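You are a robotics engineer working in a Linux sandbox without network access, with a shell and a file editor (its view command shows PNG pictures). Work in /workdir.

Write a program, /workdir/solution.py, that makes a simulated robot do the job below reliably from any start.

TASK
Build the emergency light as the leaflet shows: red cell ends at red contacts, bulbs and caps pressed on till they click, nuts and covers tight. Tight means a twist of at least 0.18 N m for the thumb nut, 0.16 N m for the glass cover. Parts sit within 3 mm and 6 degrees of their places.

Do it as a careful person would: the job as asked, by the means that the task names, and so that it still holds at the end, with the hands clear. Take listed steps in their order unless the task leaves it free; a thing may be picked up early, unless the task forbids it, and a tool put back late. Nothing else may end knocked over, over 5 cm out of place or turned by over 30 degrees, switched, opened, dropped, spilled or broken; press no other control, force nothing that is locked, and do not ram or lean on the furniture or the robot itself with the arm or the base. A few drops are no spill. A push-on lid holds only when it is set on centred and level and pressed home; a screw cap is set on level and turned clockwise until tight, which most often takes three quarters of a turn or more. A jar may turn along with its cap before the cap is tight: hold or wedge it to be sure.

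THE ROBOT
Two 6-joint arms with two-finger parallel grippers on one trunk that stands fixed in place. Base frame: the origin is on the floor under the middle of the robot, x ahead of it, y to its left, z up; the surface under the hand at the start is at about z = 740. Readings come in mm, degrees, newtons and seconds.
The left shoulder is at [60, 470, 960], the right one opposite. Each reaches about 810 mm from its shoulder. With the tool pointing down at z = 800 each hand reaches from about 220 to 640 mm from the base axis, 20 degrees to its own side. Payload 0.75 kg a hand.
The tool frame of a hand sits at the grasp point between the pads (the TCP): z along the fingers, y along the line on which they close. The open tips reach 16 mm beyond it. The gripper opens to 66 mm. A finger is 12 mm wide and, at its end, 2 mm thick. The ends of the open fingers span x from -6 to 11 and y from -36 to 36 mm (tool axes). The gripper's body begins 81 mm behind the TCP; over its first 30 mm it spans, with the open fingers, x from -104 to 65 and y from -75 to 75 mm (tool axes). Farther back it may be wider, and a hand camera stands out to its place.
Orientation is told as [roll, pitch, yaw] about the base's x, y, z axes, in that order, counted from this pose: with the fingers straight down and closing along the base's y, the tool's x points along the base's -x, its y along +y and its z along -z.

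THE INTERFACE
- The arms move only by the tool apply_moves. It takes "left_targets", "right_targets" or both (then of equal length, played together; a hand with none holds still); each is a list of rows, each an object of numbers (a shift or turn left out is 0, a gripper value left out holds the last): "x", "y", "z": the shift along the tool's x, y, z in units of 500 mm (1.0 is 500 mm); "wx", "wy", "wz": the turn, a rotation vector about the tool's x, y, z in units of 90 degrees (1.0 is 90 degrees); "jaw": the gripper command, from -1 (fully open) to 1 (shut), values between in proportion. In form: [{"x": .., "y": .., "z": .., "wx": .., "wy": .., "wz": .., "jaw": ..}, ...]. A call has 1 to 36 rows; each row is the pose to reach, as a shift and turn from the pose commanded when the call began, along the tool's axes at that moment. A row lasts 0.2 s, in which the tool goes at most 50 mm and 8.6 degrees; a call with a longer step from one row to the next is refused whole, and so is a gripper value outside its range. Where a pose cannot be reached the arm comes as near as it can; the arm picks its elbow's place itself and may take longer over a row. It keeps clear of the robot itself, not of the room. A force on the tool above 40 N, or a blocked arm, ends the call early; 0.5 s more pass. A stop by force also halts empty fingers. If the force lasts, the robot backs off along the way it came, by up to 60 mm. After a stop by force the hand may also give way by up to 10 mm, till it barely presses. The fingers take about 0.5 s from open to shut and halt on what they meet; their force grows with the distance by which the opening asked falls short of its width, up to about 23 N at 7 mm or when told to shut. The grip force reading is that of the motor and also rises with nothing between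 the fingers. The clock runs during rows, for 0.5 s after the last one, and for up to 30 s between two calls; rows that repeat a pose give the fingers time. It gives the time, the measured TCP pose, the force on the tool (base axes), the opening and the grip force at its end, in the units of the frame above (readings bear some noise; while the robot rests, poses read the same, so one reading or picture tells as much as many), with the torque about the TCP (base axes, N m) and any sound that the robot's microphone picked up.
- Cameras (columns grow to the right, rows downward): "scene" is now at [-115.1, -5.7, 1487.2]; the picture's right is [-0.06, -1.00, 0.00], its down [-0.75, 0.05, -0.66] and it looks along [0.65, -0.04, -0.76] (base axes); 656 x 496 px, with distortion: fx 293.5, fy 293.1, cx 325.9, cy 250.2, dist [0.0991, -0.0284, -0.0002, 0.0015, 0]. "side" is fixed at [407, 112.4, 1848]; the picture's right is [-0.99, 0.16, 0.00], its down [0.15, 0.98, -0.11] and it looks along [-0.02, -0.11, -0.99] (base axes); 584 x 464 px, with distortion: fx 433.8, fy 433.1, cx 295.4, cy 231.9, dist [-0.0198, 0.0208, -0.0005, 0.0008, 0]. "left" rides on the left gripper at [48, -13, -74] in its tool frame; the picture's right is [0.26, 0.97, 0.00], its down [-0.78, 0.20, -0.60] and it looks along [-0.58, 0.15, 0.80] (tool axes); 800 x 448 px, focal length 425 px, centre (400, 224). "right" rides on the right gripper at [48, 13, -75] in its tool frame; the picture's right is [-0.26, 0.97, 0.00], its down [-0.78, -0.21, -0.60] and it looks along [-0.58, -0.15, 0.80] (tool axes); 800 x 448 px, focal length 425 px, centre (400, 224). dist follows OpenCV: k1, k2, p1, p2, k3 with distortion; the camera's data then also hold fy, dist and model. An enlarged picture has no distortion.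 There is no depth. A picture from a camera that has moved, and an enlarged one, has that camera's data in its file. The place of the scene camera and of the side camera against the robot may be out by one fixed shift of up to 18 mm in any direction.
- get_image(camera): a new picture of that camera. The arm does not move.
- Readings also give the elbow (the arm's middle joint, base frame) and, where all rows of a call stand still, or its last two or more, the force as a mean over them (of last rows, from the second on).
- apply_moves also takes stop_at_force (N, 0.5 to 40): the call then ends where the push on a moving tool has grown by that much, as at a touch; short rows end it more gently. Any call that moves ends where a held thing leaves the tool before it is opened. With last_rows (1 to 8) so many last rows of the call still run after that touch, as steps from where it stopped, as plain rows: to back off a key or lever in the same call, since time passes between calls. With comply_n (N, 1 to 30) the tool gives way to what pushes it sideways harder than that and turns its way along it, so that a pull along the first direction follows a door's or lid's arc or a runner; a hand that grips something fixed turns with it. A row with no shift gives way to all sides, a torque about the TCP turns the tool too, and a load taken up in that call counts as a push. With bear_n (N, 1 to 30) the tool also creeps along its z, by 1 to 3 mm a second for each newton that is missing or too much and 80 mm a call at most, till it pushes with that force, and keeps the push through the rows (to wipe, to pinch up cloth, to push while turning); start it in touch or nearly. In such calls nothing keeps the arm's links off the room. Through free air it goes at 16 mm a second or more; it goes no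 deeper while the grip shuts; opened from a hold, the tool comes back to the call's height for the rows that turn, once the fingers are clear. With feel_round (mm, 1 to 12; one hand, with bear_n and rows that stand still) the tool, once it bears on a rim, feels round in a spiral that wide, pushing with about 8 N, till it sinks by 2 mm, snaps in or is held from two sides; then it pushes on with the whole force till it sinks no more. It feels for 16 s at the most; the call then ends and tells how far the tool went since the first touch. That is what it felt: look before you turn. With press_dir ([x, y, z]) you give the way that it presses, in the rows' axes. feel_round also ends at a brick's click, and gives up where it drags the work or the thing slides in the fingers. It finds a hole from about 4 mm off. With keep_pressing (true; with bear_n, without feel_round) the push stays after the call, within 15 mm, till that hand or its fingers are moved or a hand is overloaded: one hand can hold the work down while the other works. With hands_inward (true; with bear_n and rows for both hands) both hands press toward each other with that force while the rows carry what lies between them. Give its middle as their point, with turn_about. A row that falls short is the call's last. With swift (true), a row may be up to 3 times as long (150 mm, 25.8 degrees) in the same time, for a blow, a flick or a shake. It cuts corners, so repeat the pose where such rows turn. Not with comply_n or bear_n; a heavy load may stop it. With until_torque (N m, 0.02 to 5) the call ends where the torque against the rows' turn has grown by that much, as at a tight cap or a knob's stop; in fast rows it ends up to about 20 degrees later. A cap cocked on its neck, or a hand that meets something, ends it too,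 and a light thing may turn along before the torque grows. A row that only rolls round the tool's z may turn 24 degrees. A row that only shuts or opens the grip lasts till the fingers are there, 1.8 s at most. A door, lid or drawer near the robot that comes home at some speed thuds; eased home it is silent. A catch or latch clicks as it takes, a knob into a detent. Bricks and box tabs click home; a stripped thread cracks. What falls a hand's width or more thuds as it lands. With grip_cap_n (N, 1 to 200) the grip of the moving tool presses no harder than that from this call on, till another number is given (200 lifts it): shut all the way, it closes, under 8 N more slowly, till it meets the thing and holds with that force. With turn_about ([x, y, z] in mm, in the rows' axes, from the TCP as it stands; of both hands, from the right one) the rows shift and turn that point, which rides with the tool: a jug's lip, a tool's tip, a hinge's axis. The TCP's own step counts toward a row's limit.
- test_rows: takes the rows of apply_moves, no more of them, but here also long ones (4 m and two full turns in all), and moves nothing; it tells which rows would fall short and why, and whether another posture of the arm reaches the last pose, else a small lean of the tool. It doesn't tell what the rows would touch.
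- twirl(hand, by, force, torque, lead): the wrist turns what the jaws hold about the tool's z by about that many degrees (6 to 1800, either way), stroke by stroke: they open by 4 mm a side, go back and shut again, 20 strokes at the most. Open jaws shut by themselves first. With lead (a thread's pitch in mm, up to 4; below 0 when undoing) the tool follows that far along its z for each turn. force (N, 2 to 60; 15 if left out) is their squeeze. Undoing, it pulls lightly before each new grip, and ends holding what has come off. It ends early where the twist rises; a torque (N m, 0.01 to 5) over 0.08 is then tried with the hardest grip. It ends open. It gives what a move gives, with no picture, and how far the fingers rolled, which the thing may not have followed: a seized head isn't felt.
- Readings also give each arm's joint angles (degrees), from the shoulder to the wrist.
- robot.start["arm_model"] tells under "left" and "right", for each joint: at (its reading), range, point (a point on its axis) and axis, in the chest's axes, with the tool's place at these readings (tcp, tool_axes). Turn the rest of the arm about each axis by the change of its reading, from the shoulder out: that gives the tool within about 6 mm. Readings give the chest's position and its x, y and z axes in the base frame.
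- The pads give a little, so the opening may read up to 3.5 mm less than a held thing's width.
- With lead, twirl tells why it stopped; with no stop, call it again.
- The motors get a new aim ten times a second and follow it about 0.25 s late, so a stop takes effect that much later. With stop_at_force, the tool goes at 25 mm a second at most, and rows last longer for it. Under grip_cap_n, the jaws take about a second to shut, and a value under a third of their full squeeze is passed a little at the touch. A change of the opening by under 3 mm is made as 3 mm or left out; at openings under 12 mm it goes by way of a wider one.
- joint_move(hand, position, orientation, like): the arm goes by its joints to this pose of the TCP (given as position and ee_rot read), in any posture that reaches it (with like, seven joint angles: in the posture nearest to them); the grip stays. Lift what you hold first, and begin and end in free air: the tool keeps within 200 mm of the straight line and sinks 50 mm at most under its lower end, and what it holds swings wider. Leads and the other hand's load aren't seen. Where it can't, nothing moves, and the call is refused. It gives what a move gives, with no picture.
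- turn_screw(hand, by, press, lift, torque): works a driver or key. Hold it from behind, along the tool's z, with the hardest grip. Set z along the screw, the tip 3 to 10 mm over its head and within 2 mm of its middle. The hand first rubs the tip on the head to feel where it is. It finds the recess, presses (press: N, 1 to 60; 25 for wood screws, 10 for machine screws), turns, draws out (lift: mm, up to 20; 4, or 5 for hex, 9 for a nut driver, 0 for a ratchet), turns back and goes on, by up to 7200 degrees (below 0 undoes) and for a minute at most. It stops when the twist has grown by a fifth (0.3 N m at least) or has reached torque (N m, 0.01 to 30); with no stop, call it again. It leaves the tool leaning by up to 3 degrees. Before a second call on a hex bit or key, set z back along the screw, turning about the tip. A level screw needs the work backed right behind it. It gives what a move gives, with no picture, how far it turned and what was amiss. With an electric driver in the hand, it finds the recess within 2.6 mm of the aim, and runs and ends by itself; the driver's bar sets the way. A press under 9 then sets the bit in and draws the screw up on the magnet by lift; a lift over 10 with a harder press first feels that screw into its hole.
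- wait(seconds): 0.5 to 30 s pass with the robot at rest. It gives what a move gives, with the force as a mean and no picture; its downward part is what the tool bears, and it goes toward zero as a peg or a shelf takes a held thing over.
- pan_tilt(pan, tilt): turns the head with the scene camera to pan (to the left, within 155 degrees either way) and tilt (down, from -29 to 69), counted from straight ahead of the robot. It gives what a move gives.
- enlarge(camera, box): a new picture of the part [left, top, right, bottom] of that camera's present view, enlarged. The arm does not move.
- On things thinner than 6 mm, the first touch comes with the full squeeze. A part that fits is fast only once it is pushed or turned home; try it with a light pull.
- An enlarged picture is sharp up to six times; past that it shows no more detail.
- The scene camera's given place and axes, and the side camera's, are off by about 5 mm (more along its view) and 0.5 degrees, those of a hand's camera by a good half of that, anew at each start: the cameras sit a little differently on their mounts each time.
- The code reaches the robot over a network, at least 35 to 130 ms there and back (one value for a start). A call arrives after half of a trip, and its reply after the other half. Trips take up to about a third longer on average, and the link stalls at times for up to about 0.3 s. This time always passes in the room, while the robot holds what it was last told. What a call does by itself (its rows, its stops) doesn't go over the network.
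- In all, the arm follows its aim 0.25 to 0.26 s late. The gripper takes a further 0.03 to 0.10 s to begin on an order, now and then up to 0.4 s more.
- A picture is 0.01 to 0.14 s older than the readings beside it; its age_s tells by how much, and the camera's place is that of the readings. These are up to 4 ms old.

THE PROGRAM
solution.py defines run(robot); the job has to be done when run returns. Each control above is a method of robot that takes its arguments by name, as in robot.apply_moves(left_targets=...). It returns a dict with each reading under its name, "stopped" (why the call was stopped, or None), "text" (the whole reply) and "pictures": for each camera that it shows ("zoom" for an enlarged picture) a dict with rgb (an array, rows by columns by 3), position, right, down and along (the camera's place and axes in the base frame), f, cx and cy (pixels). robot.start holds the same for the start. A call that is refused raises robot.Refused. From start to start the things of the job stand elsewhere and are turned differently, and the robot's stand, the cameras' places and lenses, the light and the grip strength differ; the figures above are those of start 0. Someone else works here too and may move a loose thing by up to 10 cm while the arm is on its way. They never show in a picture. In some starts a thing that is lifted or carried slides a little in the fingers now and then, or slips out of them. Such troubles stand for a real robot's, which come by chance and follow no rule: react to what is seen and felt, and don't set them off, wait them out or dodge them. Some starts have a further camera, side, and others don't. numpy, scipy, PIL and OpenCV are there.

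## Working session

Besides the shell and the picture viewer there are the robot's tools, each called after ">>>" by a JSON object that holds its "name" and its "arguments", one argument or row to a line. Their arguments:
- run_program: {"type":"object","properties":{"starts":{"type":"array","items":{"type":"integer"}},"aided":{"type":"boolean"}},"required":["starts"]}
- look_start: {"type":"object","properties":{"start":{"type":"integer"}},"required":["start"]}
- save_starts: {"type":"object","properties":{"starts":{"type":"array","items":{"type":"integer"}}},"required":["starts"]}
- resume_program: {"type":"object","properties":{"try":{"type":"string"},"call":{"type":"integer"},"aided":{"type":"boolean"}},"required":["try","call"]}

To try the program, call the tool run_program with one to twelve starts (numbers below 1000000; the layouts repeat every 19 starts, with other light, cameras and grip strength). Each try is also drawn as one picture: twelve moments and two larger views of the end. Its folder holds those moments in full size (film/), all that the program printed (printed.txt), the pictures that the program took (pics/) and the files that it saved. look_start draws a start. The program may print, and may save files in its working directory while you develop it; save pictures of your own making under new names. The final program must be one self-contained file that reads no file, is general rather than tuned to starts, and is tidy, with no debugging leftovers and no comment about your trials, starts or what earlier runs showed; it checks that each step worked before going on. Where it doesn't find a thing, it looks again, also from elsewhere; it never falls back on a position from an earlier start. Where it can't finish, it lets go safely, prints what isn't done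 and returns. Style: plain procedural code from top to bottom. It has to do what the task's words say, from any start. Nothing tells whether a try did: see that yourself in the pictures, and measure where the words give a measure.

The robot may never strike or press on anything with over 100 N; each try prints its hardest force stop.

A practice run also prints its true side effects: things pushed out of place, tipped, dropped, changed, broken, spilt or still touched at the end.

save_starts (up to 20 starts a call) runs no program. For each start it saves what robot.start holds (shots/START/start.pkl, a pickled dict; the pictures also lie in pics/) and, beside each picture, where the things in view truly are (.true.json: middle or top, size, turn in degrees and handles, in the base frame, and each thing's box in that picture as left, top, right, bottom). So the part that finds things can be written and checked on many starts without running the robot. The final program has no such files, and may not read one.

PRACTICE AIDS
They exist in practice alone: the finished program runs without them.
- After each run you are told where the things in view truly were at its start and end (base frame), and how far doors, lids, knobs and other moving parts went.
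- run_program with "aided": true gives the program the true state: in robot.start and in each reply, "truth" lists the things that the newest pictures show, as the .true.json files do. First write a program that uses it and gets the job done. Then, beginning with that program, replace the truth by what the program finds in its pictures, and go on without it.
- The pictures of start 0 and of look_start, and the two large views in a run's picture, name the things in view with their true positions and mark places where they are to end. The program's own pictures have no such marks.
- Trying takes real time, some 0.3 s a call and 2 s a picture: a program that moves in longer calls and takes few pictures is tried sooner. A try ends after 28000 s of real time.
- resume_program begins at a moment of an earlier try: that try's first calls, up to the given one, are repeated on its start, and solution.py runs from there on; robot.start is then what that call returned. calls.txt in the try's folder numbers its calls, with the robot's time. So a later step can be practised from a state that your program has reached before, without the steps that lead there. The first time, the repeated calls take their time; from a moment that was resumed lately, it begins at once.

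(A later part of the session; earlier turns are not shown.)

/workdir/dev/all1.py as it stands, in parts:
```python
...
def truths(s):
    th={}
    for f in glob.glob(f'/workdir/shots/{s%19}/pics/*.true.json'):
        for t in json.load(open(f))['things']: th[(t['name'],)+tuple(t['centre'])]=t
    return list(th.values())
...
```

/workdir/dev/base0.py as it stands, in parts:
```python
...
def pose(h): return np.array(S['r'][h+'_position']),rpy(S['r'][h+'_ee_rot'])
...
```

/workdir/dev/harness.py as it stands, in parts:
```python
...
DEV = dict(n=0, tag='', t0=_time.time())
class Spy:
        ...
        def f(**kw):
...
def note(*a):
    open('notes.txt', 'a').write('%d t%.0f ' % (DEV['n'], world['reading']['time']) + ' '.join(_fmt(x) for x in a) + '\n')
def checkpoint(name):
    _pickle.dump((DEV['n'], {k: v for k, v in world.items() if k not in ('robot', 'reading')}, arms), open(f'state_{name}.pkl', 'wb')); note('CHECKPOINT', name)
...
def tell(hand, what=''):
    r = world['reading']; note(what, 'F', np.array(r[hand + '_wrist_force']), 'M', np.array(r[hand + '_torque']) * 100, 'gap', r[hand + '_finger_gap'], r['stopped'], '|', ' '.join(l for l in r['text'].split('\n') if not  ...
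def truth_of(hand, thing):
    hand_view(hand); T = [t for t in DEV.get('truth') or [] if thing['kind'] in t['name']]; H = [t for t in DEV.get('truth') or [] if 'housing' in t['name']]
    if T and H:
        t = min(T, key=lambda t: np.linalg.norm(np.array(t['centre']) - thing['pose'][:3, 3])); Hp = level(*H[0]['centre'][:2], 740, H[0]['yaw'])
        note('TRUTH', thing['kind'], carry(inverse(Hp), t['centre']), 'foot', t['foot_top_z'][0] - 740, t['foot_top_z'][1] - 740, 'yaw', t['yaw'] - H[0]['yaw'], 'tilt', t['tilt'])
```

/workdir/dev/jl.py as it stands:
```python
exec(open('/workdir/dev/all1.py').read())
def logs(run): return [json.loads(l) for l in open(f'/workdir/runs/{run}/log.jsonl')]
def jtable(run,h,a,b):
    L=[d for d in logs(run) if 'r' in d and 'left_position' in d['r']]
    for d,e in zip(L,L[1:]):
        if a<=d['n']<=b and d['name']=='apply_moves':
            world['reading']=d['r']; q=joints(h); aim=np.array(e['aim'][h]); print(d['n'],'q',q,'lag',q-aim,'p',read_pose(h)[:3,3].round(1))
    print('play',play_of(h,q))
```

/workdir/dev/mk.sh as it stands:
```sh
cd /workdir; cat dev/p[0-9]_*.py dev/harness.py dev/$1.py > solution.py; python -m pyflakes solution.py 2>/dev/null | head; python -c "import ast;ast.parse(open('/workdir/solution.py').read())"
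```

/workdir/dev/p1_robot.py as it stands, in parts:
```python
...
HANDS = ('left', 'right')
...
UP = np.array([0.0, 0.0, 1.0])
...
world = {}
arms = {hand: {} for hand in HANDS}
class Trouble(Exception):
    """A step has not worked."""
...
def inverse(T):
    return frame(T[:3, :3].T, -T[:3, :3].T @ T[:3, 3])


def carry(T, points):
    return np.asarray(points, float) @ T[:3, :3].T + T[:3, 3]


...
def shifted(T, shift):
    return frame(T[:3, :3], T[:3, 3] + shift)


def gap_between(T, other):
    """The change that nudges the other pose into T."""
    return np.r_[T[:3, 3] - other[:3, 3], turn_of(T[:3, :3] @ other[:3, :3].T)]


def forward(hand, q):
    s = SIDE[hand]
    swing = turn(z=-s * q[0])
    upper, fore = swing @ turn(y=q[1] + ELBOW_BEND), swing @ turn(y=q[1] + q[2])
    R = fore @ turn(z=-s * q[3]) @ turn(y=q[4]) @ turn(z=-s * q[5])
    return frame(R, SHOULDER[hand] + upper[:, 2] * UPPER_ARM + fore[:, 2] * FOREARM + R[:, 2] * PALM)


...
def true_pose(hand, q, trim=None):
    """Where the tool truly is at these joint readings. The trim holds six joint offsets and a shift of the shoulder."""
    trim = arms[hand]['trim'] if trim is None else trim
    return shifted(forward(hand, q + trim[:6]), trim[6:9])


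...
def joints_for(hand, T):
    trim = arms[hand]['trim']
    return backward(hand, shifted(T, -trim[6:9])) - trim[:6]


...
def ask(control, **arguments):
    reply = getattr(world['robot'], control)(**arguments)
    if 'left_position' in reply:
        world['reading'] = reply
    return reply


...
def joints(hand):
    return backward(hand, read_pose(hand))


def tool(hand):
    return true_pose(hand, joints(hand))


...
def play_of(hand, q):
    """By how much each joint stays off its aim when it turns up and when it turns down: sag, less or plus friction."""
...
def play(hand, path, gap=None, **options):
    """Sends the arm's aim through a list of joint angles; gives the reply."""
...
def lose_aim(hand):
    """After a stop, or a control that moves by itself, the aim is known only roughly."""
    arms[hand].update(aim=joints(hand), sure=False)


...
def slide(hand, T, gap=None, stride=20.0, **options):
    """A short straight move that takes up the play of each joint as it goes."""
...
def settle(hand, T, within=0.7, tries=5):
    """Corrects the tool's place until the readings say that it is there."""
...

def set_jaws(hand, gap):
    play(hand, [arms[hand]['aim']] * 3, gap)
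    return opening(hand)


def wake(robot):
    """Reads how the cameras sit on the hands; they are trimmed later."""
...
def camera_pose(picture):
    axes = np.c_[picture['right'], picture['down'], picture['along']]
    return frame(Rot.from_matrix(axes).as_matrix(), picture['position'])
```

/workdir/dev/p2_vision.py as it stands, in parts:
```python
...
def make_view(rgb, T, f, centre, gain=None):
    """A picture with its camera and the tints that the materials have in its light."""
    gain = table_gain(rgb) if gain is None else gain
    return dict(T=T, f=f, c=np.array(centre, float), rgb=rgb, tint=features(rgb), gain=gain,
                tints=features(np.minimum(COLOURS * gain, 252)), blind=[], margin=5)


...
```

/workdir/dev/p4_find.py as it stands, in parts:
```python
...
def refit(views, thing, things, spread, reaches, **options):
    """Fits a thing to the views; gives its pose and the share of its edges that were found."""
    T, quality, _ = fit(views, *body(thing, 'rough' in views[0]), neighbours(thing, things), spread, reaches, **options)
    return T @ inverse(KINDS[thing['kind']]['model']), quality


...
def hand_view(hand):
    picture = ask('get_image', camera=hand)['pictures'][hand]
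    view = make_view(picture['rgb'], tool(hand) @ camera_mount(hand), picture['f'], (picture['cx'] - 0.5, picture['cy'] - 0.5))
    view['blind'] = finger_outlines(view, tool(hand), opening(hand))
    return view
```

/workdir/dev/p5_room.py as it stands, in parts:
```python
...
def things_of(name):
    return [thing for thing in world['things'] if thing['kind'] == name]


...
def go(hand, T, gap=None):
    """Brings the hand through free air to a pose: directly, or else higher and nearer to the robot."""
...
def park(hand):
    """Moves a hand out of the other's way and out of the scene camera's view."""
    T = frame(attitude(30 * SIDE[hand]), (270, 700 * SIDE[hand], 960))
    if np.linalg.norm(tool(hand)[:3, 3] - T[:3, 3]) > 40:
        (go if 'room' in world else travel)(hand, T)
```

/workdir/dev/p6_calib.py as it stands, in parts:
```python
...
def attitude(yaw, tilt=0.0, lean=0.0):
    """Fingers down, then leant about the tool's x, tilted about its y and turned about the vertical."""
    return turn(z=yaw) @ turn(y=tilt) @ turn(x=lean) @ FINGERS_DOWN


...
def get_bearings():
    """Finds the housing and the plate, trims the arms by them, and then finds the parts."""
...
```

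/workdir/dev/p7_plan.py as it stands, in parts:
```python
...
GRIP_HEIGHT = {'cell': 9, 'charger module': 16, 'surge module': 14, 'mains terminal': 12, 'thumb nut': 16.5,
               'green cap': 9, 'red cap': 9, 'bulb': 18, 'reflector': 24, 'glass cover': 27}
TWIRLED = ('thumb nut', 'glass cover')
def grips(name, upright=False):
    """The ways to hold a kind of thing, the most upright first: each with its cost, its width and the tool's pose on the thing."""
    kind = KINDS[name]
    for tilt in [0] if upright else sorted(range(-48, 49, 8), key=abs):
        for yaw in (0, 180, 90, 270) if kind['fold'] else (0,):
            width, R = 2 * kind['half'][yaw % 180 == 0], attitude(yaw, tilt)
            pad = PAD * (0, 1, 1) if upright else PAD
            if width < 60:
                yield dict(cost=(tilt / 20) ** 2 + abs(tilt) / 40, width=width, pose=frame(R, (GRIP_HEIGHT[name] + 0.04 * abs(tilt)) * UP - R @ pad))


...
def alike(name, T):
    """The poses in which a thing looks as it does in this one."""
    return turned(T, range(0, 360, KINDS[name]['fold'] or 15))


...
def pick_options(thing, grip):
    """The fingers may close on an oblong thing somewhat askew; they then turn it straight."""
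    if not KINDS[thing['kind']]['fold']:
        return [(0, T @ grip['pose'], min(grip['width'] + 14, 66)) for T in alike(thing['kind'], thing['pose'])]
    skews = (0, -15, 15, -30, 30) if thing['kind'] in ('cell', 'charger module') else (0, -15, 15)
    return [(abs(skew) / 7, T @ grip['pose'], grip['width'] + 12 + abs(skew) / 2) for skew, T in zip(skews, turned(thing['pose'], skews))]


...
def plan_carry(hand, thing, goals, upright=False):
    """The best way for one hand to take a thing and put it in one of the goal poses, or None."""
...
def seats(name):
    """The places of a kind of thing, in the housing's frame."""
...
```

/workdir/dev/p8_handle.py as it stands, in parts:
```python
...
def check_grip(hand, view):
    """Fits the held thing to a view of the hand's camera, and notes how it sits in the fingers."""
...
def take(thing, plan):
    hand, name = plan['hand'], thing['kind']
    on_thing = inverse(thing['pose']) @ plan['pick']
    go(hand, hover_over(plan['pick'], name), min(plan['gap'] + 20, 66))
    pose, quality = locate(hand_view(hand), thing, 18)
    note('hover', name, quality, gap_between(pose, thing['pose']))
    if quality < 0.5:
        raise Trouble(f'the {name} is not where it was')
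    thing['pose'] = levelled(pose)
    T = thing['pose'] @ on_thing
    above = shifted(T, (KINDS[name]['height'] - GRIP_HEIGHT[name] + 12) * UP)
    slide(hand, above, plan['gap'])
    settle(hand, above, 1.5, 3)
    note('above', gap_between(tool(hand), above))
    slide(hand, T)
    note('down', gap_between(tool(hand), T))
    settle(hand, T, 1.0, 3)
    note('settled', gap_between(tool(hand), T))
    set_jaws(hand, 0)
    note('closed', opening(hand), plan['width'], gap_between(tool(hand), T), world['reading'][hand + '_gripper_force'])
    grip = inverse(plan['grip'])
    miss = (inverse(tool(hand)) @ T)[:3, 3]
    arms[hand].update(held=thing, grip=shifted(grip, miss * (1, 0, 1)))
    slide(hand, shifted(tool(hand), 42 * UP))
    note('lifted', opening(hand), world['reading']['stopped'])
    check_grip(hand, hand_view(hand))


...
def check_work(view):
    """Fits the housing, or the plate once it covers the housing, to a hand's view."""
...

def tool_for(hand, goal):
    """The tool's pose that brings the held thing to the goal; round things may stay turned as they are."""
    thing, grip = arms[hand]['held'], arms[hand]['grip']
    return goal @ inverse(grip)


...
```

>>> {"name": "resume_program", "arguments": {
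  "try": "015_start0",
  "call": 45
}}

```text
start 0: the program crashed; ended at 249 s after 58 calls; force stops 0; side effects: none; picture: runs/018_start0/film.png
truly, at the start (base frame, mm): emergency light housing middle [493.0, -6.0, 770.0], turned -102.0 degrees; battery cell middle [331.0, 426.0, 749.0], turned 174.0 degrees; battery cell middle [500.0, 296.0, 754.0], turned 0.0 degrees; battery cell middle [500.0, 254.0, 754.0], turned 0.0 degrees; battery cell middle [341.0, 189.0, 749.0], turned -2.0 degrees; charger module middle [246.0, 323.0, 754.0], turned -158.0 degrees; mains terminal middle [286.0, 251.0, 749.0], turned -81.0 degrees; surge module middle [566.0, 391.0, 752.0], turned 28.0 degrees; front plate middle [280.0, -9.0, 765.0], turned -88.0 degrees; spot reflector middle [345.0, -327.0, 757.0], turned -176.0 degrees; spot reflector middle [535.0, -324.0, 757.0], turned 98.0 degrees; thumb nut middle [269.0, 176.0, 752.0], turned 88.0 degrees; spot bulb middle [363.0, -193.0, 753.0], turned -20.0 degrees; glass cover middle [487.0, -219.0, 760.0], turned -73.0 degrees; thumb nut middle [325.0, 338.0, 752.0], turned 99.0 degrees; spot bulb middle [269.0, -227.0, 753.0], turned -85.0 degrees
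truly, at the end (base frame, mm): emergency light housing middle [493.0, -6.0, 770.0], turned -102.0 degrees; battery cell middle [331.0, 426.0, 749.0], turned 174.0 degrees; battery cell middle [500.0, 296.0, 754.0], turned 0.0 degrees; battery cell middle [500.0, 254.0, 754.0], turned 0.0 degrees; battery cell middle [341.0, 189.0, 749.0], turned -2.0 degrees; charger module middle [246.0, 323.0, 754.0], turned -158.0 degrees; mains terminal middle [286.0, 251.0, 749.0], turned -81.0 degrees; surge module middle [566.0, 391.0, 752.0], turned 28.0 degrees; front plate middle [280.0, -9.0, 765.0], turned -88.0 degrees; spot reflector middle [345.0, -327.0, 757.0], turned -176.0 degrees; spot reflector middle [535.0, -324.0, 757.0], turned 98.0 degrees; thumb nut middle [269.0, 176.0, 752.0], turned 88.0 degrees; spot bulb middle [363.0, -193.0, 753.0], turned -20.0 degrees; glass cover middle [487.0, -219.0, 760.0], turned -73.0 degrees; thumb nut middle [325.0, 338.0, 752.0], turned 99.0 degrees; spot bulb middle [269.0, -227.0, 753.0], turned -85.0 degrees
left wrist step lag [ 0.    0.91  0.45 -0.1  -0.18 -0.08] sd [0.02 0.04 0.09 0.12 0.26 0.05] pos sd [0.76 0.72 0.34]
left wrist ramp2 lag [-0.01  0.89  0.77 -0.14 -0.49 -0.05] sd [0.01 0.04 0.32 0.14 0.29 0.09] pos sd [0.5  0.61 1.7 ]
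left wrist ramp5 lag [-0.01  0.93  0.66 -0.17 -0.27 -0.04] sd [0.01 0.02 0.07 0.14 0.16 0.05] pos sd [0.57 0.41 0.5 ]
left wrist dither lag [-0.01  0.98  0.4   0.03  0.13 -0.06] sd [0.01 0.06 0.31 0.07 0.25 0.06] pos sd [0.35 0.49 1.18]
left wrist dither2 lag [-0.03  1.03  0.61 -0.04 -0.19 -0.04] sd [0.02 0.05 0.27 0.08 0.24 0.07] pos sd [0.38 0.44 1.4 ]
left all step lag [-0.22  2.55  0.33 -0.01  0.17 -0.34] sd [0.08 0.14 0.19 0.06 0.21 0.11] pos sd [0.65 0.55 1.63]
left all ramp2 lag [-0.27  2.21  0.59  0.06  0.01 -0.28] sd [0.1  0.33 0.47 0.09 0.32 0.15] pos sd [0.8  0.71 2.21]
left all ramp5 lag [-0.19  2.21  0.54 -0.01  0.13 -0.23] sd [0.05 0.13 0.15 0.12 0.23 0.13] pos sd [0.8  0.56 1.33]
Traceback (most recent call last):
  File "solution.py", line 1166, in run
    a=q0+mask*rng.uniform(-.3,.3,6); play(h,[a+mask*p for p in prof]); L.append(joints(h)-a); P.append(read_pose(h)[:3,3]-forward(h,a)[:3,3])
                                     ~~~~^^^^^^^^^^^^^^^^^^^^^^^^^^^^
  File "solution.py", line 156, in play
    reply = ask('apply_moves', **{hand + '_targets': rows}, **options)
  File "solution.py", line 112, in ask
    reply = getattr(world['robot'], control)(**arguments)
  File "solution.py", line 1123, in f
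    r = getattr(self.robot, name)(**kw)
Refused: row 2 steps farther than a row can; nothing moved
```

```bash
cd /workdir; cat runs/018_start0/printed.txt
```

```text
left wrist step lag [ 0.    0.91  0.45 -0.1  -0.18 -0.08] sd [0.02 0.04 0.09 0.12 0.26 0.05] pos sd [0.76 0.72 0.34]
left wrist ramp2 lag [-0.01  0.89  0.77 -0.14 -0.49 -0.05] sd [0.01 0.04 0.32 0.14 0.29 0.09] pos sd [0.5  0.61 1.7 ]
left wrist ramp5 lag [-0.01  0.93  0.66 -0.17 -0.27 -0.04] sd [0.01 0.02 0.07 0.14 0.16 0.05] pos sd [0.57 0.41 0.5 ]
left wrist dither lag [-0.01  0.98  0.4   0.03  0.13 -0.06] sd [0.01 0.06 0.31 0.07 0.25 0.06] pos sd [0.35 0.49 1.18]
left wrist dither2 lag [-0.03  1.03  0.61 -0.04 -0.19 -0.04] sd [0.02 0.05 0.27 0.08 0.24 0.07] pos sd [0.38 0.44 1.4 ]
left all step lag [-0.22  2.55  0.33 -0.01  0.17 -0.34] sd [0.08 0.14 0.19 0.06 0.21 0.11] pos sd [0.65 0.55 1.63]
left all ramp2 lag [-0.27  2.21  0.59  0.06  0.01 -0.28] sd [0.1  0.33 0.47 0.09 0.32 0.15] pos sd [0.8  0.71 2.21]
left all ramp5 lag [-0.19  2.21  0.54 -0.01  0.13 -0.23] sd [0.05 0.13 0.15 0.12 0.23 0.13] pos sd [0.8  0.56 1.33]
Traceback (most recent call last):
  File "solution.py", line 1166, in run
    a=q0+mask*rng.uniform(-.3,.3,6); play(h,[a+mask*p for p in prof]); L.append(joints(h)-a); P.append(read_pose(h)[:3,3]-forward(h,a)[:3,3])
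                                     ~~~~^^^^^^^^^^^^^^^^^^^^^^^^^^^^
  File "solution.py", line 156, in play
    reply = ask('apply_moves', **{hand + '_targets': rows}, **options)
  File "solution.py", line 112, in ask
    reply = getattr(world['robot'], control)(**arguments)
  File "solution.py", line 1123, in f
    r = getattr(self.robot, name)(**kw)
Refused: row 2 steps farther than a row can; nothing moved
```

```bash
cd /workdir; python - <<'E'
s=open('dev/p1_robot.py').read()
s=s.replace('''def set_jaws(''','''def steer(hand, point, goal, within, tries=6):
    """Brings a point that rides with the tool over a place, by the wrist alone. Rocking frees its joints."""
    for _ in range(tries):
        q = joints(hand)
        here = carry(true_pose(hand, q), point)
        if np.linalg.norm((goal - here)[:2]) < within:
            return
        ways = np.array([(0, 0, 0, 1, 0, -np.cos(np.radians(q[4]))), (0, 0, 0, 0, 1, 0)])
        levers = np.array([carry(true_pose(hand, q + way), point) - here for way in ways])[:, :2]
        change = np.clip(np.linalg.solve(levers @ levers.T + 0.1 * np.eye(2), levers @ (goal - here)[:2]), -2, 2) @ ways
        aim = np.r_[arms[hand]['aim'][:3], (q + change)[3:]]
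        play(hand, [aim + swing * ways.sum(0) for swing in (0.7, -0.6, 0.5, -0.4, 0.3, -0.2, 0, 0)])


def set_jaws(''')
open('dev/p1_robot.py','w').write(s)
s=open('dev/p7_plan.py').read()
s=s.replace("'glass cover': 27}","'glass cover': 27, 'front plate': 11}")
s=s.replace('''        for yaw in (0, 180, 90, 270) if kind['fold'] else (0,):
            width, R = 2 * kind['half'][yaw % 180 == 0], attitude(yaw, tilt)
''','''        for yaw in (0, 180, 90, 270) if kind['fold'] else (0,):
            width, R = 2 * ((12, 99) if name == 'front plate' else kind['half'])[yaw % 180 == 0], attitude(yaw, tilt)
''')
s=s.replace("else (0, -15, 15)\n","else (0,) if thing['kind'] == 'front plate' else (0, -15, 15)\n")
open('dev/p7_plan.py','w').write(s)
s=open('dev/p8_handle.py').read()
s=s[:s.index('def tool_for')]+'''def held_pose(hand):
    return tool(hand) @ arms[hand]['grip']


def carry_to(hand, goal, **options):
    """A short straight move that brings the held thing to a pose."""
    return slide(hand, goal @ inverse(arms[hand]['grip']), **options)


def look_at_work(hand):
    """One picture tells both where the housing is and how the thing sits in the fingers."""
    view = hand_view(hand)
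    arms[hand]['held']['pose'] = held_pose(hand)
    if check_work(view) < 0.5:
        raise Trouble('the housing is not where it was')
    check_grip(hand, view)


def seat_pose(seat, height=0.0):
    return shifted(things_of('housing')[0]['pose'] @ seat, height * UP)


def height_over(hand, seat):
    return held_pose(hand)[2, 3] - seat_pose(seat)[2, 3]


def press(hand, force, rows=3, **options):
    return play(hand, [arms[hand]['aim']] * rows, bear_n=force, press_dir=(-forward(hand, arms[hand]['aim'])[2, :3]).tolist(), **options)
'''
s=s.replace("settle(hand, T, 1.0, 3)","settle(hand, T, 1.6, 3)").replace("settle(hand, above, 1.5, 3)","settle(hand, above, 2.0, 2)")
open('dev/p8_handle.py','w').write(s)
E
cat > dev/e13.py <<'E'
ENTRY={'cell':14.4,'surge module':4,'mains terminal':4,'charger module':4,'front plate':16.5,'thumb nut':13.5,'green cap':6.6,'red cap':6.6,'bulb':7.5,'reflector':10,'glass cover':10}
CLEAR={'cell':48,'surge module':48,'mains terminal':48,'charger module':48,'front plate':35,'thumb nut':35,'green cap':30,'red cap':30,'bulb':40,'reflector':42,'glass cover':52}
def scene_look(point,radius=170):
    camera=world['robot'].start['pictures'].get('scene') or world['cam']; T=camera_pose(camera); local=carry(inverse(T),point)
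    u=cv2.projectPoints(local[None],np.zeros(3),np.zeros(3),np.array([[camera['f'],0,camera['cx']],[0,camera['f'],camera['cy']],[0,0,1]]),np.array(camera['dist']))[0][0,0]
    r=radius*camera['f']/local[2]
    picture=ask('enlarge',camera='scene',box=[u[0]-r,u[1]-.75*r,u[0]+r,u[1]+.75*r])['pictures']['zoom']
    return make_view(picture['rgb'], shifted(camera_pose(picture), world['scene_shift']), picture['f'], (picture['cx'] - 0.5, picture['cy'] - 0.5))
def where(h,seat,w): note(w,gap_between(held_pose(h),seat_pose(seat)))
def do(name,seat):
    H=things_of('housing')[0]; G=H['pose']@seat
    P=[(plan_carry(h,t,alike(name,G),name in TWIRLED),t) for h in HANDS for t in things_of(name) if 'seat' not in t]; P=[p for p in P if p[0]]
    if not P: note('===== SKIP',name); return
    plan,t=min(P,key=lambda p:p[0]['cost']); h=plan['hand']; seat=inverse(H['pose'])@plan['goal']; DEV['tag']=name
    park([o for o in HANDS if o!=h][0])
    note('=====',name,h,plan['cost'],np.degrees(np.arccos(-plan['grip'][2,2])),joints_for(h,plan['goal']@plan['grip']))
    take(t,plan)
    go(h,seat_pose(seat,CLEAR[name])@inverse(arms[h]['grip']))
    e=ENTRY[name]
    if name!='front plate': look_at_work(h)
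    carry_to(h,seat_pose(seat,e+4)); where(h,seat,'low')
    if name!='front plate': look_at_work(h)
    else: settle(h,seat_pose(seat,e+4)@inverse(arms[h]['grip']),.5,3); scene_look(G[:3,3])
    steer(h,arms[h]['grip'][:3,3],seat_pose(seat)[:3,3],.5); where(h,seat,'steered')
    carry_to(h,seat_pose(seat,-1 if e==4 or name in('cell','front plate','reflector') else e-5),stride=6); where(h,seat,'in'); tell(h)
    if height_over(h,seat)>1.5:
        press(h,{'bulb':25,'green cap':25,'red cap':25}.get(name,8),feel_round=4); where(h,seat,'felt'); tell(h)
    hand_view(h); truth_of(h,t)
    if name in TWIRLED:
        for k in range(3):
            r=ask('twirl',hand=h,by=1800,force=20,torque=.25,lead=1 if name=='thumb nut' else 3); lose_aim(h); where(h,seat,'twirled'); tell(h); truth_of(h,t)
            if 'twist' in r['text'] or 'tight' in r['text']: break
    else: set_jaws(h,plan['width']+6)
    arms[h]['held']=None; t.update(seat=seat,pose=H['pose']@seat)
    slide(h,shifted(tool(h),45*UP)); truth_of(h,t); v=hand_view(h); check_work(v)
    note('seen',*[f(x) for f,x in zip((lambda p:gap_between(p,t['pose']),float),refit([v],t,world['things'],(4,4,6,5,5,5),(12,8,5,3)))])
ORDER=['cell','surge module','mains terminal','charger module','front plate','thumb nut','green cap','red cap','bulb','reflector','glass cover']
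def run(robot):
    wake(Spy(robot)); world['cam']=robot.start['pictures']['scene']
    get_bearings(); things_of('housing')[0]['seat']=np.eye(4); checkpoint('bearings')
    for name in ORDER[1:]:
        for seat in seats(name): do(name,seat)
        checkpoint(name.split()[-1])
E
sh dev/mk.sh e13
```

```text
(no output)
```

>>> {"name": "run_program", "arguments": {
  "starts": [18],
  "aided": true
}}

```text
start 18: the program ran to its end; ended at 741 s after 370 calls; force stops 1, the hardest at 40 N; side effects: none; picture: runs/019_start18/film.png
truly, at the start (base frame, mm): emergency light housing middle [416.0, 54.0, 770.0], turned -90.0 degrees; battery cell middle [545.0, 459.0, 749.0], turned 68.0 degrees; battery cell middle [362.0, 373.0, 754.0], turned 7.0 degrees; battery cell middle [367.0, 331.0, 754.0], turned 7.0 degrees; battery cell middle [500.0, 269.0, 749.0], turned -3.0 degrees; charger module middle [418.0, 572.0, 754.0], turned -123.0 degrees; mains terminal middle [255.0, 505.0, 749.0], turned -12.0 degrees; surge module middle [572.0, 292.0, 752.0], turned -92.0 degrees; front plate middle [244.0, 114.0, 765.0], turned -87.0 degrees; spot reflector middle [531.0, 128.0, 757.0], turned -38.0 degrees; spot reflector middle [444.0, -235.0, 757.0], turned 27.0 degrees; thumb nut middle [296.0, 298.0, 752.0], turned -19.0 degrees; spot bulb middle [340.0, -135.0, 753.0], turned -73.0 degrees; glass cover middle [477.0, -155.0, 760.0], turned 109.0 degrees; thumb nut middle [220.0, 381.0, 752.0], turned -62.0 degrees; spot bulb middle [396.0, -159.0, 753.0], turned 90.0 degrees
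truly, at the end (base frame, mm): emergency light housing middle [422.0, 56.0, 770.0], turned -86.0 degrees; battery cell middle [545.0, 459.0, 749.0], turned 68.0 degrees; battery cell middle [362.0, 373.0, 754.0], turned 7.0 degrees; battery cell middle [367.0, 331.0, 754.0], turned 7.0 degrees; battery cell middle [500.0, 269.0, 749.0], turned -3.0 degrees; charger module middle [426.0, 11.0, 766.0], turned -86.0 degrees; mains terminal middle [402.0, -28.0, 761.0], turned 94.0 degrees; surge module middle [456.0, -25.0, 764.0], turned -86.0 degrees; front plate middle [421.0, 56.0, 797.0], turned -86.0 degrees; spot reflector middle [417.0, 117.0, 805.0], turned -49.0 degrees; spot reflector middle [426.0, -6.0, 805.0], turned 48.0 degrees; thumb nut middle [413.0, 186.0, 805.0], turned 77.0 degrees; spot bulb middle [417.0, 117.0, 801.0], turned -54.0 degrees; glass cover middle [425.0, -6.0, 812.0], turned -19.0 degrees; thumb nut middle [220.0, 381.0, 752.0], turned -62.0 degrees; spot bulb middle [425.0, -6.0, 801.0], turned 93.0 degrees
```

```bash
cd /workdir; grep -v -E "sight|route|above|settled|lifted| down " runs/019_start18/notes.txt | sed -E "s/(left|right) joints allow a turn about the tool's z of: \[[^]]*\]//; s/ t[0-9]+ / /; s/-0\.0/0/g; s/\b0\.0\b/0/g" | cut -c1-330
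```

```text
49 misfits [0.7 1.0 0.5 0.7 0.8 0.8 0.1 0.5 0.8 1.1 0.5 0.8 0.5 0.8 0.5 1.6 0.7 0.8 0.7 0.9 0.5 1.0 1.1 1.2 1.0 1.6 1.2 1.3 0.8 1.2 1.0 1.0] ([0 0 0.2 0.3 0.4 5.7 -0.4 0.4 0.1 -1.2 -1.0 0.8 0.2 0.3 -0.1] [-0.8 -0.1 0 2.1 2.1 2.8 1.6 -1.0 -0.4 -0.6 -0.9 1.7 0 -0.1 0.1])
49 CHECKPOINT bearings
49 ===== surge module left 4.37 16.00 [49.3 62.9 41.2 11.1 63.4 -50.1]
51 hover surge module 0.68 [0.1 0.6 -0.1 0 0 -0.2]
56 closed 27.00 28 [0.2 -1.1 -0.7 -0.2 0 -0.1] 26.80
58 in hand 0.60 [-0.5 0.1 -0.1 0 0 -0.1]
61 work 0.98 [0 -0.4 0 0.2 -0.1 0]
61 in hand 0.60 [0.1 0.1 -0.2 0.1 0 -0.2]
62 low [-0.2 1.4 6.9 0.4 0 0]
63 work 0.88 [-0.2 0 0.7 -0.1 0 0.1]
63 in hand 0.54 [0.1 -0.1 0 -0.2 0.1 0.1]
69 steered [0.1 0.5 0.9 -0.2 0.3 0]
70 in [0.5 0.2 0.1 0.1 -0.1 0.1]
70  F [-13.6 15.3 5.7] M [-10.0 9.0 0] gap 27.00 None | 
72 TRUTH surge module [83.0 29.0 24.0] foot 12.00 36.00 yaw 1.00 tilt 0
75 TRUTH surge module [83.0 28.0 24.0] foot 12.00 36.00 yaw 0.00 tilt 0
76 work 0.99 [0.3 0.1 -0.4 0.1 0.1 -0.1]
76 seen [-0.4 -0.1 0 -0.2 -0.2 -0.3] 0.82
76 CHECKPOINT module
76 ===== mains terminal left 3.78 8.00 [59.5 61.6 43.4 -7.7 70.7 -123.8]
78 hover mains terminal 0.95 [-0.3 0 0.2 0 0 -0.1]
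81 closed 20.80 22 [-0.4 -0.1 -1.0 -0.1 -0.1 0] 26.50
83 in hand 0.89 [0.6 -0.1 -0.5 0.3 0.3 0]
85 work 0.98 [-0.2 0.4 0 -0.4 -0.1 0]
85 in hand 0.72 [-0.1 0 0.1 0.1 0.3 -0.1]
86 low [-1.4 0.8 5.1 0.1 0.3 -0.2]
87 work 0.93 [0.2 -0.4 -0.3 -0.1 0.1 -0.1]
87 in hand 0.81 [0.1 0 0 0.1 0.3 -0.1]
89 steered [0.3 0.2 0.7 -0.1 -0.6 0.1]
90 in [0.3 0.1 0.8 0.1 0.1 0.1]
90  F [-12.9 20.6 4.7] M [-19.0 -29.0 -2.0] gap 20.80 None | 
92 TRUTH mains terminal [83.0 -25.0 22.0] foot 12.00 32.00 yaw 180.00 tilt 1
95 TRUTH mains terminal [83.0 -25.0 21.0] foot 12.00 31.00 yaw 180.00 tilt 0
96 work 0.95 [-0.3 0.4 -0.3 0.2 -0.1 0.1]
96 seen [0.2 -0.2 0.2 0 0 -0.5] 0.95
96 CHECKPOINT terminal
96 ===== charger module left 0.87 0.00 [52.4 61.4 42.5 -0.3 75.4 47.1]
98 hover charger module 0.92 [0.1 0 0 0 0 -0.5]
101 closed 17.10 18 [-0.7 0.5 -0.6 0.1 0.3 -0.1] 26.80
103 in hand 0.94 [0.1 0.1 0.1 -0.2 0 0]
106 work 0.94 [0.1 -0.3 0.4 -0.1 0.2 -0.1]
106 in hand 0.91 [0 0 0.1 0 0 0]
107 low [-1.1 1.5 4.8 0.3 0.1 -0.1]
108 work 0.83 [0.2 0.1 0 0.1 0 0]
108 in hand 0.59 [0 0 -0.1 0 -0.1 0]
114 steered [0.4 -0.2 -0.1 -0.3 -0.3 -0.2]
115 in [0.3 0.3 -0.3 0 -0.1 0.2]
115  F [-15.3 20.5 4.4] M [-27.0 -8.0 -2.0] gap 17.10 None | 
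117 TRUTH charger module [45.0 1.0 26.0] foot 12.00 40.00 yaw 1.00 tilt 0
120 TRUTH charger module [45.0 1.0 26.0] foot 12.00 40.00 yaw 1.00 tilt 0
121 work 0.97 [-0.1 0 -0.1 -0.1 0.1 0]
121 seen [0.1 0 0.1 0 0 0.2] 0.92
121 CHECKPOINT module
121 ===== front plate left 0.84 8.00 [47.2 54.6 51.3 5.9 79.1 40.3]
123 hover front plate 0.75 [0 -0.2 0.4 0 0.2 0]
126 closed 23.60 24 [-0.8 0.6 -1.3 -0.2 0.1 -0.1] 27.00
128 in hand 0.63 [0.1 0.2 -0.2 0.2 0.2 -0.1]
131 low [-0.9 -0.3 15.6 0.5 0.2 -0.2]
134 steered [-0.1 0.1 19.5 0 0.1 -0.1]
135 in [-1.2 1.1 1.5 0.1 0.5 0]
135  F [-0.9 0.7 10.7] M [53.0 32.0 -6.0] gap 23.60 None | 
137 TRUTH front plate [-1.0 -1.0 57.0] foot 44.00 70.00 yaw 0.00 tilt 0
140 TRUTH front plate [-1.0 -1.0 57.0] foot 44.00 70.00 yaw 0.00 tilt 0
141 work 0.75 [-0.9 1.1 1.1 0.1 -0.2 0.1]
141 seen [0 0 0 0 0 0] 0.75
141 CHECKPOINT plate
141 ===== thumb nut left 0.01 0.00 [39.1 31.3 93.3 -0.3 54.9 3.6]
143 hover thumb nut 0.73 [0.7 0.4 0.1 0 0 0]
146 closed 24.50 25.00 [0.9 0.5 -0.4 -0.1 -0.2 -0.1] 27.50
148 in hand 0.66 [0.7 -0.2 0.3 -0.1 -0.2 0]
150 work 0.63 [-0.3 -0.7 -0.5 0 -0.1 -0.2]
150 in hand 0.43 [0 -0.1 0 0 0 0]
151 low [0.1 -1.6 17.4 0.1 -0.1 0]
152 work 0.70 [-1.0 0.5 0 0 -0.1 -0.6]
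152 in hand 0.29 [-0.1 0 0 0 0 0]
155 steered [-0.4 0.3 14.3 0.5 -0.1 0.8]
156 in [-0.1 -0.3 8.6 0.1 0 -0.3]
156  F [0.6 -0.4 3.8] M [20.0 21.0 -6.0] gap 24.50 None | 
157 felt [-0.1 -0.9 5.1 -0.9 -0.7 -0.2]
157  F [-6.9 3.9 10.3] M [-16.0 -38.0 -11.0] gap 24.50 None |  the left tool went since the first touch: [-0.1, 0.2, -1.4]
159 TRUTH thumb nut [-130.0 -1.0 66.0] foot 54.00 78.00 yaw 73.00 tilt 0
160 twirled [-0.4 0.3 5.8 -0.2 2.0 -179.3]
160  F [-2.3 2.7 -0.4] M [-53.0 -8.0 5.0] gap 24.80 the arm has no room for the strokes | fingers rolled: 153.0 strokes: 5 stopped: the arm has no room for the strokes
161 TRUTH thumb nut [-130.0 -1.0 66.0] foot 54.00 78.00 yaw -76.00 tilt 0
162 twirled [0.7 1.9 5.3 0.8 0.6 -103.9]
162  F [5.4 -4.6 -0.3] M [12.0 13.0 7.0] gap 24.50 the arm has no room for the strokes | fingers rolled: 14.0 strokes: 3 stopped: the arm has no room for the strokes
163 TRUTH thumb nut [-130.0 0.3 66.0] foot 54.00 78.00 yaw -89.00 tilt 0
164 twirled [1.6 0.9 -9.4 -0.9 3.7 -177.0]
164  F [4.9 -2.0 0.2] M [15.0 3.0 -6.0] gap 66.00 None | fingers rolled: 110.0 strokes: 4
165 TRUTH thumb nut [-130.0 0.3 65.0] foot 53.00 77.00 yaw 163.00 tilt 0
167 TRUTH thumb nut [-130.0 0.3 65.0] foot 53.00 77.00 yaw 163.00 tilt 0
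168 work 0.74 [1.2 -2.0 -0.2 -0.1 0 1.2]
168 seen [-0.2 1.8 3.4 -0.9 -0.3 0] 0.51
168 ===== SKIP thumb nut
168 CHECKPOINT nut
170 ===== green cap right 4.40 16.00 [55.4 58.8 40.7 -0.3 62.4 -9.5]
172 hover green cap 0.63 [0.3 -0.6 0 0 0 0]
176 closed 14.60 14 [1.2 1.1 -0.1 0.2 0 0] 27.10
178 in hand 0.42 [-1.0 -0.1 0 0 0.1 0]
181 work 0.75 [0.3 1.4 0 0.1 0 0]
181 in hand 0.75 [-0.4 0 0.1 0 0 0]
182 low [0.8 -1.3 6.3 -0.2 0 0.1]
183 work 0.74 [-0.1 -0.1 0.4 -0.1 -0.2 -0.1]
183 in hand 0.00 [0 0 0 0 0 0]
189 steered [-0.8 -1.4 1.0 0.1 1.6 0.6]
190 in [-1.1 -0.9 0.7 -0.5 0.4 0.2]
190  F [5.3 7.6 -2.5] M [23.0 -4.0 0] gap 14.60 None | 
196 work 0.79 [-0.7 -0.3 -0.1 0 0.1 -0.1]
196 seen [0.1 0 0.6 0 -0.1 0] 0.50
196 CHECKPOINT cap
197 ===== red cap left 2.61 0.00 [51.2 45.6 64.7 -0.5 69.0 1.2]
201 hover red cap 0.82 [0.7 -0.1 0 0 0 0]
209 closed 17.70 18 [0.2 -1.8 3.1 -0.3 0 0] 26.70
211 in hand 0.87 [-1.0 0.1 0.1 0 -0.1 0]
213 work 0.84 [0.6 -0.8 -0.1 0 0.3 0.1]
213 in hand 0.79 [-0.1 0.1 0.1 0 -0.1 0]
214 low [0.1 -1.6 12.6 -0.5 -0.3 0.1]
215 work 0.83 [-0.1 -0.1 0.4 -0.1 0.1 0]
215 in hand 0.00 [0 0 0 0 0 0]
220 steered [-0.3 0 8.2 0.1 -0.3 0.2]
221 in [-0.1 -1.2 4.1 -0.3 -0.3 -0.3]
221  F [-4.2 4.5 6.9] M [6.0 -5.0 -4.0] gap 17.70 None | 
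222 felt [0.5 -0.2 -0.2 -0.2 0 -0.2]
222  F [-3.1 4.2 -0.1] M [-21.0 -27.0 -2.0] gap 17.70 stopped in row 3 (left hand): it sank and bears again, or is held from two sides; the commanded pose is now the measured one |  the left tool went since the first touch: [0.6, 0.6, -4.1] heard: snap stopped in row 3 (left hand): it sank and bears again, or is held from two si
228 work 0.88 [0.3 -0.3 -0.4 -0.1 0 -0.1]
228 seen [-0.3 0.1 0.7 0 0 0] 0.80
228 CHECKPOINT cap
228 ===== bulb left 4.23 24.00 [45.4 27.8 103.6 -1.0 24.2 -4.0]
231 hover bulb 0.88 [0.4 -0.1 0 0 0 0]
235 closed 28.50 30 [0.9 1.5 -2.4 0.1 0.1 0.5] 27.30
237 in hand 0.79 [-0.5 0.1 0 0 0.3 0]
241 work 0.73 [-0.3 0.1 0.6 0.1 -0.1 0]
241 in hand 0.86 [0.1 0 -0.2 0 0.2 0]
242 low [-1.3 0.5 10.3 -0.1 0.2 0.2]
243 work 0.67 [0.2 0.3 -0.3 0.3 -0.2 0.7]
243 in hand 0.90 [0 0 0 0 0.2 0]
246 steered [-0.2 0.3 8.2 0.3 0 -0.5]
247 in [-0.4 0.5 1.8 0.2 0.3 0.1]
247  F [1.1 -0.5 4.5] M [23.0 25.0 1.0] gap 28.50 None | 
248 felt [1.8 -1.2 -0.6 -1.6 -1.3 -0.7]
248  F [-3.6 3.8 1.6] M [-14.0 -47.0 -3.0] gap 28.50 stopped in row 3 (left hand): it sank and bears again, or is held from two sides; the commanded pose is now the measured one |  the left tool went since the first touch: [0.4, 0.3, -1.7] heard: snap stopped in row 3 (left hand): it sank and bears again, or is held from two sid
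250 TRUTH bulb [-60.0 0 61.0] foot 48.00 74.00 yaw 32.00 tilt 0
253 TRUTH bulb [-60.0 0 61.0] foot 48.00 74.00 yaw 32.00 tilt 0
254 work 0.86 [-0.1 -0.3 -0.3 -0.3 0.1 -0.7]
254 seen [1.2 -0.8 -2.1 1.1 1.9 0] 0.69
256 ===== bulb right 1.37 0.00 [53.6 58.4 41.4 -2.1 78.2 4.4]
258 hover bulb 0.84 [0.5 -0.1 0 0 0 0]
262 closed 28.50 30 [-1.2 0.4 -1.5 0 0.3 -0.2] 27.20
264 in hand 0.64 [0 0.1 0 -0.2 0 0]
267 work 0.77 [0.2 0.7 0.1 0.1 -0.2 0]
267 in hand 0.63 [0 0 0.1 -0.2 0.1 0]
268 low [0.7 1.1 8.8 0.2 0.1 0.1]
269 work 0.66 [-0.1 -0.1 0.1 0.2 0 0.3]
269 in hand 0.52 [-0.1 0 0.1 -0.2 0.1 0]
275 steered [-1.6 -0.3 2.0 -0.3 0.8 -0.2]
276 in [-1.1 -0.1 2.1 -0.4 0.2 0]
276  F [18.6 25.2 -3.1] M [-22.0 34.0 2.0] gap 28.50 None | 
277 felt [2.8 4.4 -1.1 1.2 -1.2 -0.4]
277  F [-7.0 -10.4 -2.3] M [28.0 -27.0 3.0] gap 28.50 stopped in row 3 (right hand): it sank and bears again, or is held from two sides; the commanded pose is now the measured one |  the right tool went since the first touch: [1.5, 1.8, -3.1] heard: snap stopped in row 3 (right hand): it sank and bears again, or is held from two
279 TRUTH bulb [61.0 0.9 61.0] foot 48.00 74.00 yaw 179.00 tilt 1
282 TRUTH bulb [61.0 0.9 61.0] foot 48.00 74.00 yaw 179.00 tilt 0
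283 work 0.83 [1.1 2.6 -0.2 -0.4 0 -0.3]
283 seen [0 0.2 -1.4 -0.2 1.6 0] 0.62
283 CHECKPOINT bulb
285 ===== reflector left 0.40 8.00 [45.0 33.6 87.8 -0.4 49.8 -5.1]
287 hover reflector 0.70 [-0.6 1.6 0.4 0 0 0]
292 closed 40.00 41.00 [-0.3 0.3 -1.3 -0.1 0 0.1] 27.00
294 in hand 0.44 [0.1 0.1 0.3 -0.2 0 0]
297 work 0.79 [-0.1 -0.5 0.7 0 0.3 -0.1]
297 in hand 0.27 [0.1 -0.1 0.1 0 0.1 0]
298 low [-1.3 0.9 10.8 0.1 0.1 0]
299 work 0.64 [-0.5 -0.4 -0.2 -0.1 -0.5 0.1]
299 in hand 0.32 [0.1 -0.2 0 0.3 0.2 0]
305 steered [-2.0 0.5 7.1 -0.7 1.5 -0.6]
306 in [0.2 -0.7 0.9 0 0.1 -0.1]
306  F [0.5 -0.4 10.2] M [34.0 29.0 8.0] gap 40.00 None | 
308 TRUTH reflector [-62.0 1.1 65.0] foot 48.00 82.00 yaw 36.00 tilt 0
311 TRUTH reflector [-62.0 1.1 65.0] foot 48.00 82.00 yaw 36.00 tilt 0
312 work 0.75 [-0.4 -0.3 0.2 0.1 0.4 0.2]
312 seen [0.1 -0.4 1.4 0.2 0.2 0] 0.56
313 ===== reflector right 0.17 0.00 [53.6 58.9 39.0 -2.0 80.2 4.3]
315 hover reflector 0.69 [0.7 -0.3 0.7 0 -0.1 -2.1]
320 closed 40.30 41.00 [0.5 -0.5 0 -0.1 0.1 0.1] 26.90
322 in hand 0.58 [0 0.1 -0.8 0.2 -0.5 0]
325 work 0.69 [0.4 0.6 0.2 0.2 -0.1 0.1]
325 in hand 0.31 [0 0 0 0.1 0 0]
326 low [-0.8 -0.9 10.0 -0.4 0.1 -0.1]
327 work 0.64 [0.1 0 -0.4 0.1 0 0.1]
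327 in hand 0.33 [0.1 0 -0.1 0.1 0.1 0]
332 steered [-0.1 0.2 4.7 -0.2 0.2 -0.3]
333 in [0.4 0.7 1.4 0.2 -0.1 0]
333  F [17.6 24.7 -0.2] M [-39.0 20.0 -5.0] gap 40.30 None | 
335 TRUTH reflector [61.0 0.9 65.0] foot 48.00 82.00 yaw 134.00 tilt 0
338 TRUTH reflector [61.0 0.9 65.0] foot 48.00 82.00 yaw 134.00 tilt 0
339 work 0.72 [0.1 0.6 -0.3 -0.4 -0.1 -0.3]
339 seen [0.1 -0.4 1.9 -1.1 0.8 0] 0.59
339 CHECKPOINT reflector
339 ===== SKIP glass cover
339 ===== glass cover right 0.10 0.00 [53.8 58.2 40.0 -2.2 79.9 4.5]
341 hover glass cover 0.78 [0.9 -0.3 0.3 0 -0.1 -0.1]
344 closed 55.20 57.00 [-0.2 -0.4 -0.3 -0.1 -0.1 0.1] 27.30
346 in hand 0.88 [0.2 0.3 0.2 0 -0.5 0]
349 work 0.97 [-0.9 0.4 0.2 0.1 0.1 0.2]
349 in hand 0.88 [0 0 0 0 0 0]
350 low [-0.4 -1.2 11.2 -0.2 0.3 -0.1]
351 work 0.85 [0.9 -0.8 0 0.1 0 0.1]
351 in hand 0.88 [-0.1 0.1 0 0 0 0]
357 steered [-0.8 -0.5 5.9 -0.7 0.1 -0.2]
358 in [-0.6 -0.3 6.1 -0.2 -0.2 -0.1]
358  F [17.2 24.2 0.4] M [-69.0 2.0 -6.0] gap 55.20 None | 
359 felt [1.6 1.8 3.9 0.2 -0.6 -1.2]
359  F [0 0.9 1.7] M [36.0 -19.0 4.0] gap 55.20 stopped in row 3 (right hand): it sank and bears again, or is held from two sides; the commanded pose is now the measured one |  the right tool went since the first touch: [1.9, 1.9, -2.1] stopped in row 3 (right hand): it sank and bears again, or is held from two sides; the comman
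361 TRUTH glass cover [61.0 0.9 73.0] foot 53.00 93.00 yaw 213.00 tilt 0
362 twirled [8.2 -4.0 -2.6 -1.4 -0.9 -88.0]
362  F [-15.3 -21.0 -0.6] M [21.0 -18.0 0] gap 65.70 the force on the tool passed its limit at 40 N (the readings are from after the stop); the commanded pose is now the measured one | stops so far: 1, the hardest at 40 N stopped: the force on the tool passed its limit at 40 N (the readings are from after the stop); the commande
363 TRUTH glass cover [63.1 -0.4 73.0] foot 53.00 93.00 yaw 128.00 tilt 0
364 twirled [6.0 -2.5 24.7 -3.3 -2.8 -156.8]
364  F [-12.2 -15.0 -2.3] M [25.0 -18.0 0] gap 66.00 the force on the tool changed by as much as was asked; the commanded pose is now the measured one | stops so far: 1, the hardest at 40 N stopped: the force on the tool changed by as much as was asked; the commanded pose is now the measured one fingers rolled: 60.0 strokes: 1
365 TRUTH glass cover [62.1 -0.3 72.0] foot 52.00 92.00 yaw 67.00 tilt 0
366 twirled [7.5 -3.1 28.3 -2.9 -2.7 -156.9]
366  F [-14.1 -18.9 -1.3] M [25.0 -18.0 2.0] gap 0.00 the jaws are shut, and hold nothing | stops so far: 1, the hardest at 40 N fingers rolled: 0 strokes: 0 stopped: the jaws are shut, and hold nothing
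367 TRUTH glass cover [62.1 -1.3 72.0] foot 52.00 92.00 yaw 67.00 tilt 0
369 TRUTH glass cover [62.1 -1.3 72.0] foot 52.00 92.00 yaw 67.00 tilt 0
370 work 0.05 [0 -0.7 -1.3 -0.1 0 0.2]
370 seen [0.6 -0.6 -0.5 0.7 0.7 0] 0.15
370 CHECKPOINT cover
```

```bash
cd /workdir; cat > dev/t19.py <<'E'
exec(open('dev/jl.py').read())
L=[d for d in logs('019_start18') if 'r' in d and 'left_position' in d['r']]
for d in L:
    if 'heard' in d['r']['text']: print(d['n'],d['tag'],[l for l in d['r']['text'].split('\n') if 'heard' in l],{k:v for k,v in d['r'].items() if 'hear' in k or 'sound' in k})
print({t['name']:t['size'] for t in truths(18)})
for h in HANDS:
    X=[];Y=[];Q=[]
    for d,e in zip(L,L[1:]):
        if d['name']=='apply_moves' and h+'_targets' in d['kw'] and (d['n']<155 if h=='left' else d['n']<274) and not d['r']['stopped']:
            world['reading']=d['r']; q=joints(h); T=forward(h,q)
            J=np.array([gap_between(forward(h,q+.01*k),T)/.01 for k in np.eye(6)]); J[:,:3]*=57.3/1000
            tau=J@np.r_[d['r'][h+'_wrist_force'],d['r'][h+'_torque']]
            X.append(q-np.array(e['aim'][h])); Y.append(tau); Q.append(np.mean(play_of(h,q),0))
    X,Y,Q=map(np.array,(X,Y,Q))
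    for j in range(6):
        A=np.c_[Y[:,j],Q[:,j] if j in(1,2) else np.zeros(len(X)),np.ones(len(X))]; c=np.linalg.lstsq(A,X[:,j],rcond=None)[0]; print(h,j,'lag=',c.round(3),'res %.3f'%np.std(A@c-X[:,j]),'sd %.2f'%X[:,j].std(),'tau range',np.percentile(Y[:,j],[3,97]))
E
python dev/t19.py
```

```text
222 red cap ['heard: snap'] {'heard': 'snap'}
248 bulb ['heard: snap'] {'heard': 'snap'}
277 bulb ['heard: snap'] {'heard': 'snap'}
{'emergency light housing': [284.0, 120.0, 60.0], 'battery cell': [65.0, 18.0, 18.0], 'charger module': [18.0, 70.0, 28.0], 'mains terminal': [22.0, 36.0, 19.0], 'surge module': [22.0, 28.0, 24.0], 'front plate': [284.0, 120.0, 26.0], 'spot reflector': [41.0, 41.0, 34.0], 'thumb nut': [26.0, 26.0, 24.0], 'spot bulb': [30.0, 30.0, 26.0], 'glass cover': [57.0, 57.0, 40.0]}
left 0 lag= [0.01 0.   0.08] res 0.174 sd 0.17 tau range [-0.51  1.34]
left 1 lag= [0.14 0.2  0.58] res 0.653 sd 0.74 tau range [-4.68  4.19]
left 2 lag= [ 0.08  1.09 -0.06] res 0.398 sd 0.50 tau range [-5.07  6.03]
left 3 lag= [ 0.08  0.   -0.1 ] res 0.217 sd 0.22 tau range [-0.44  0.29]
left 4 lag= [-0.01  0.    0.  ] res 0.293 sd 0.29 tau range [-2.74  4.76]
left 5 lag= [1.21 0.   0.08] res 0.262 sd 0.27 tau range [-0.12  0.09]
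right 0 lag= [ 0.06  0.   -0.2 ] res 0.217 sd 0.22 tau range [-1.49  1.7 ]
right 1 lag= [0.07 0.69 0.37] res 0.650 sd 0.69 tau range [-3.45  3.48]
right 2 lag= [ 0.1  -2.03  0.68] res 0.686 sd 0.78 tau range [-4.89  5.77]
right 3 lag= [0.13 0.   0.29] res 0.400 sd 0.40 tau range [-0.27  0.26]
right 4 lag= [-0.01  0.    0.25] res 0.431 sd 0.43 tau range [-3.92  4.78]
right 5 lag= [-0.66  0.   -0.25] res 0.380 sd 0.38 tau range [-0.08  0.1 ]
```

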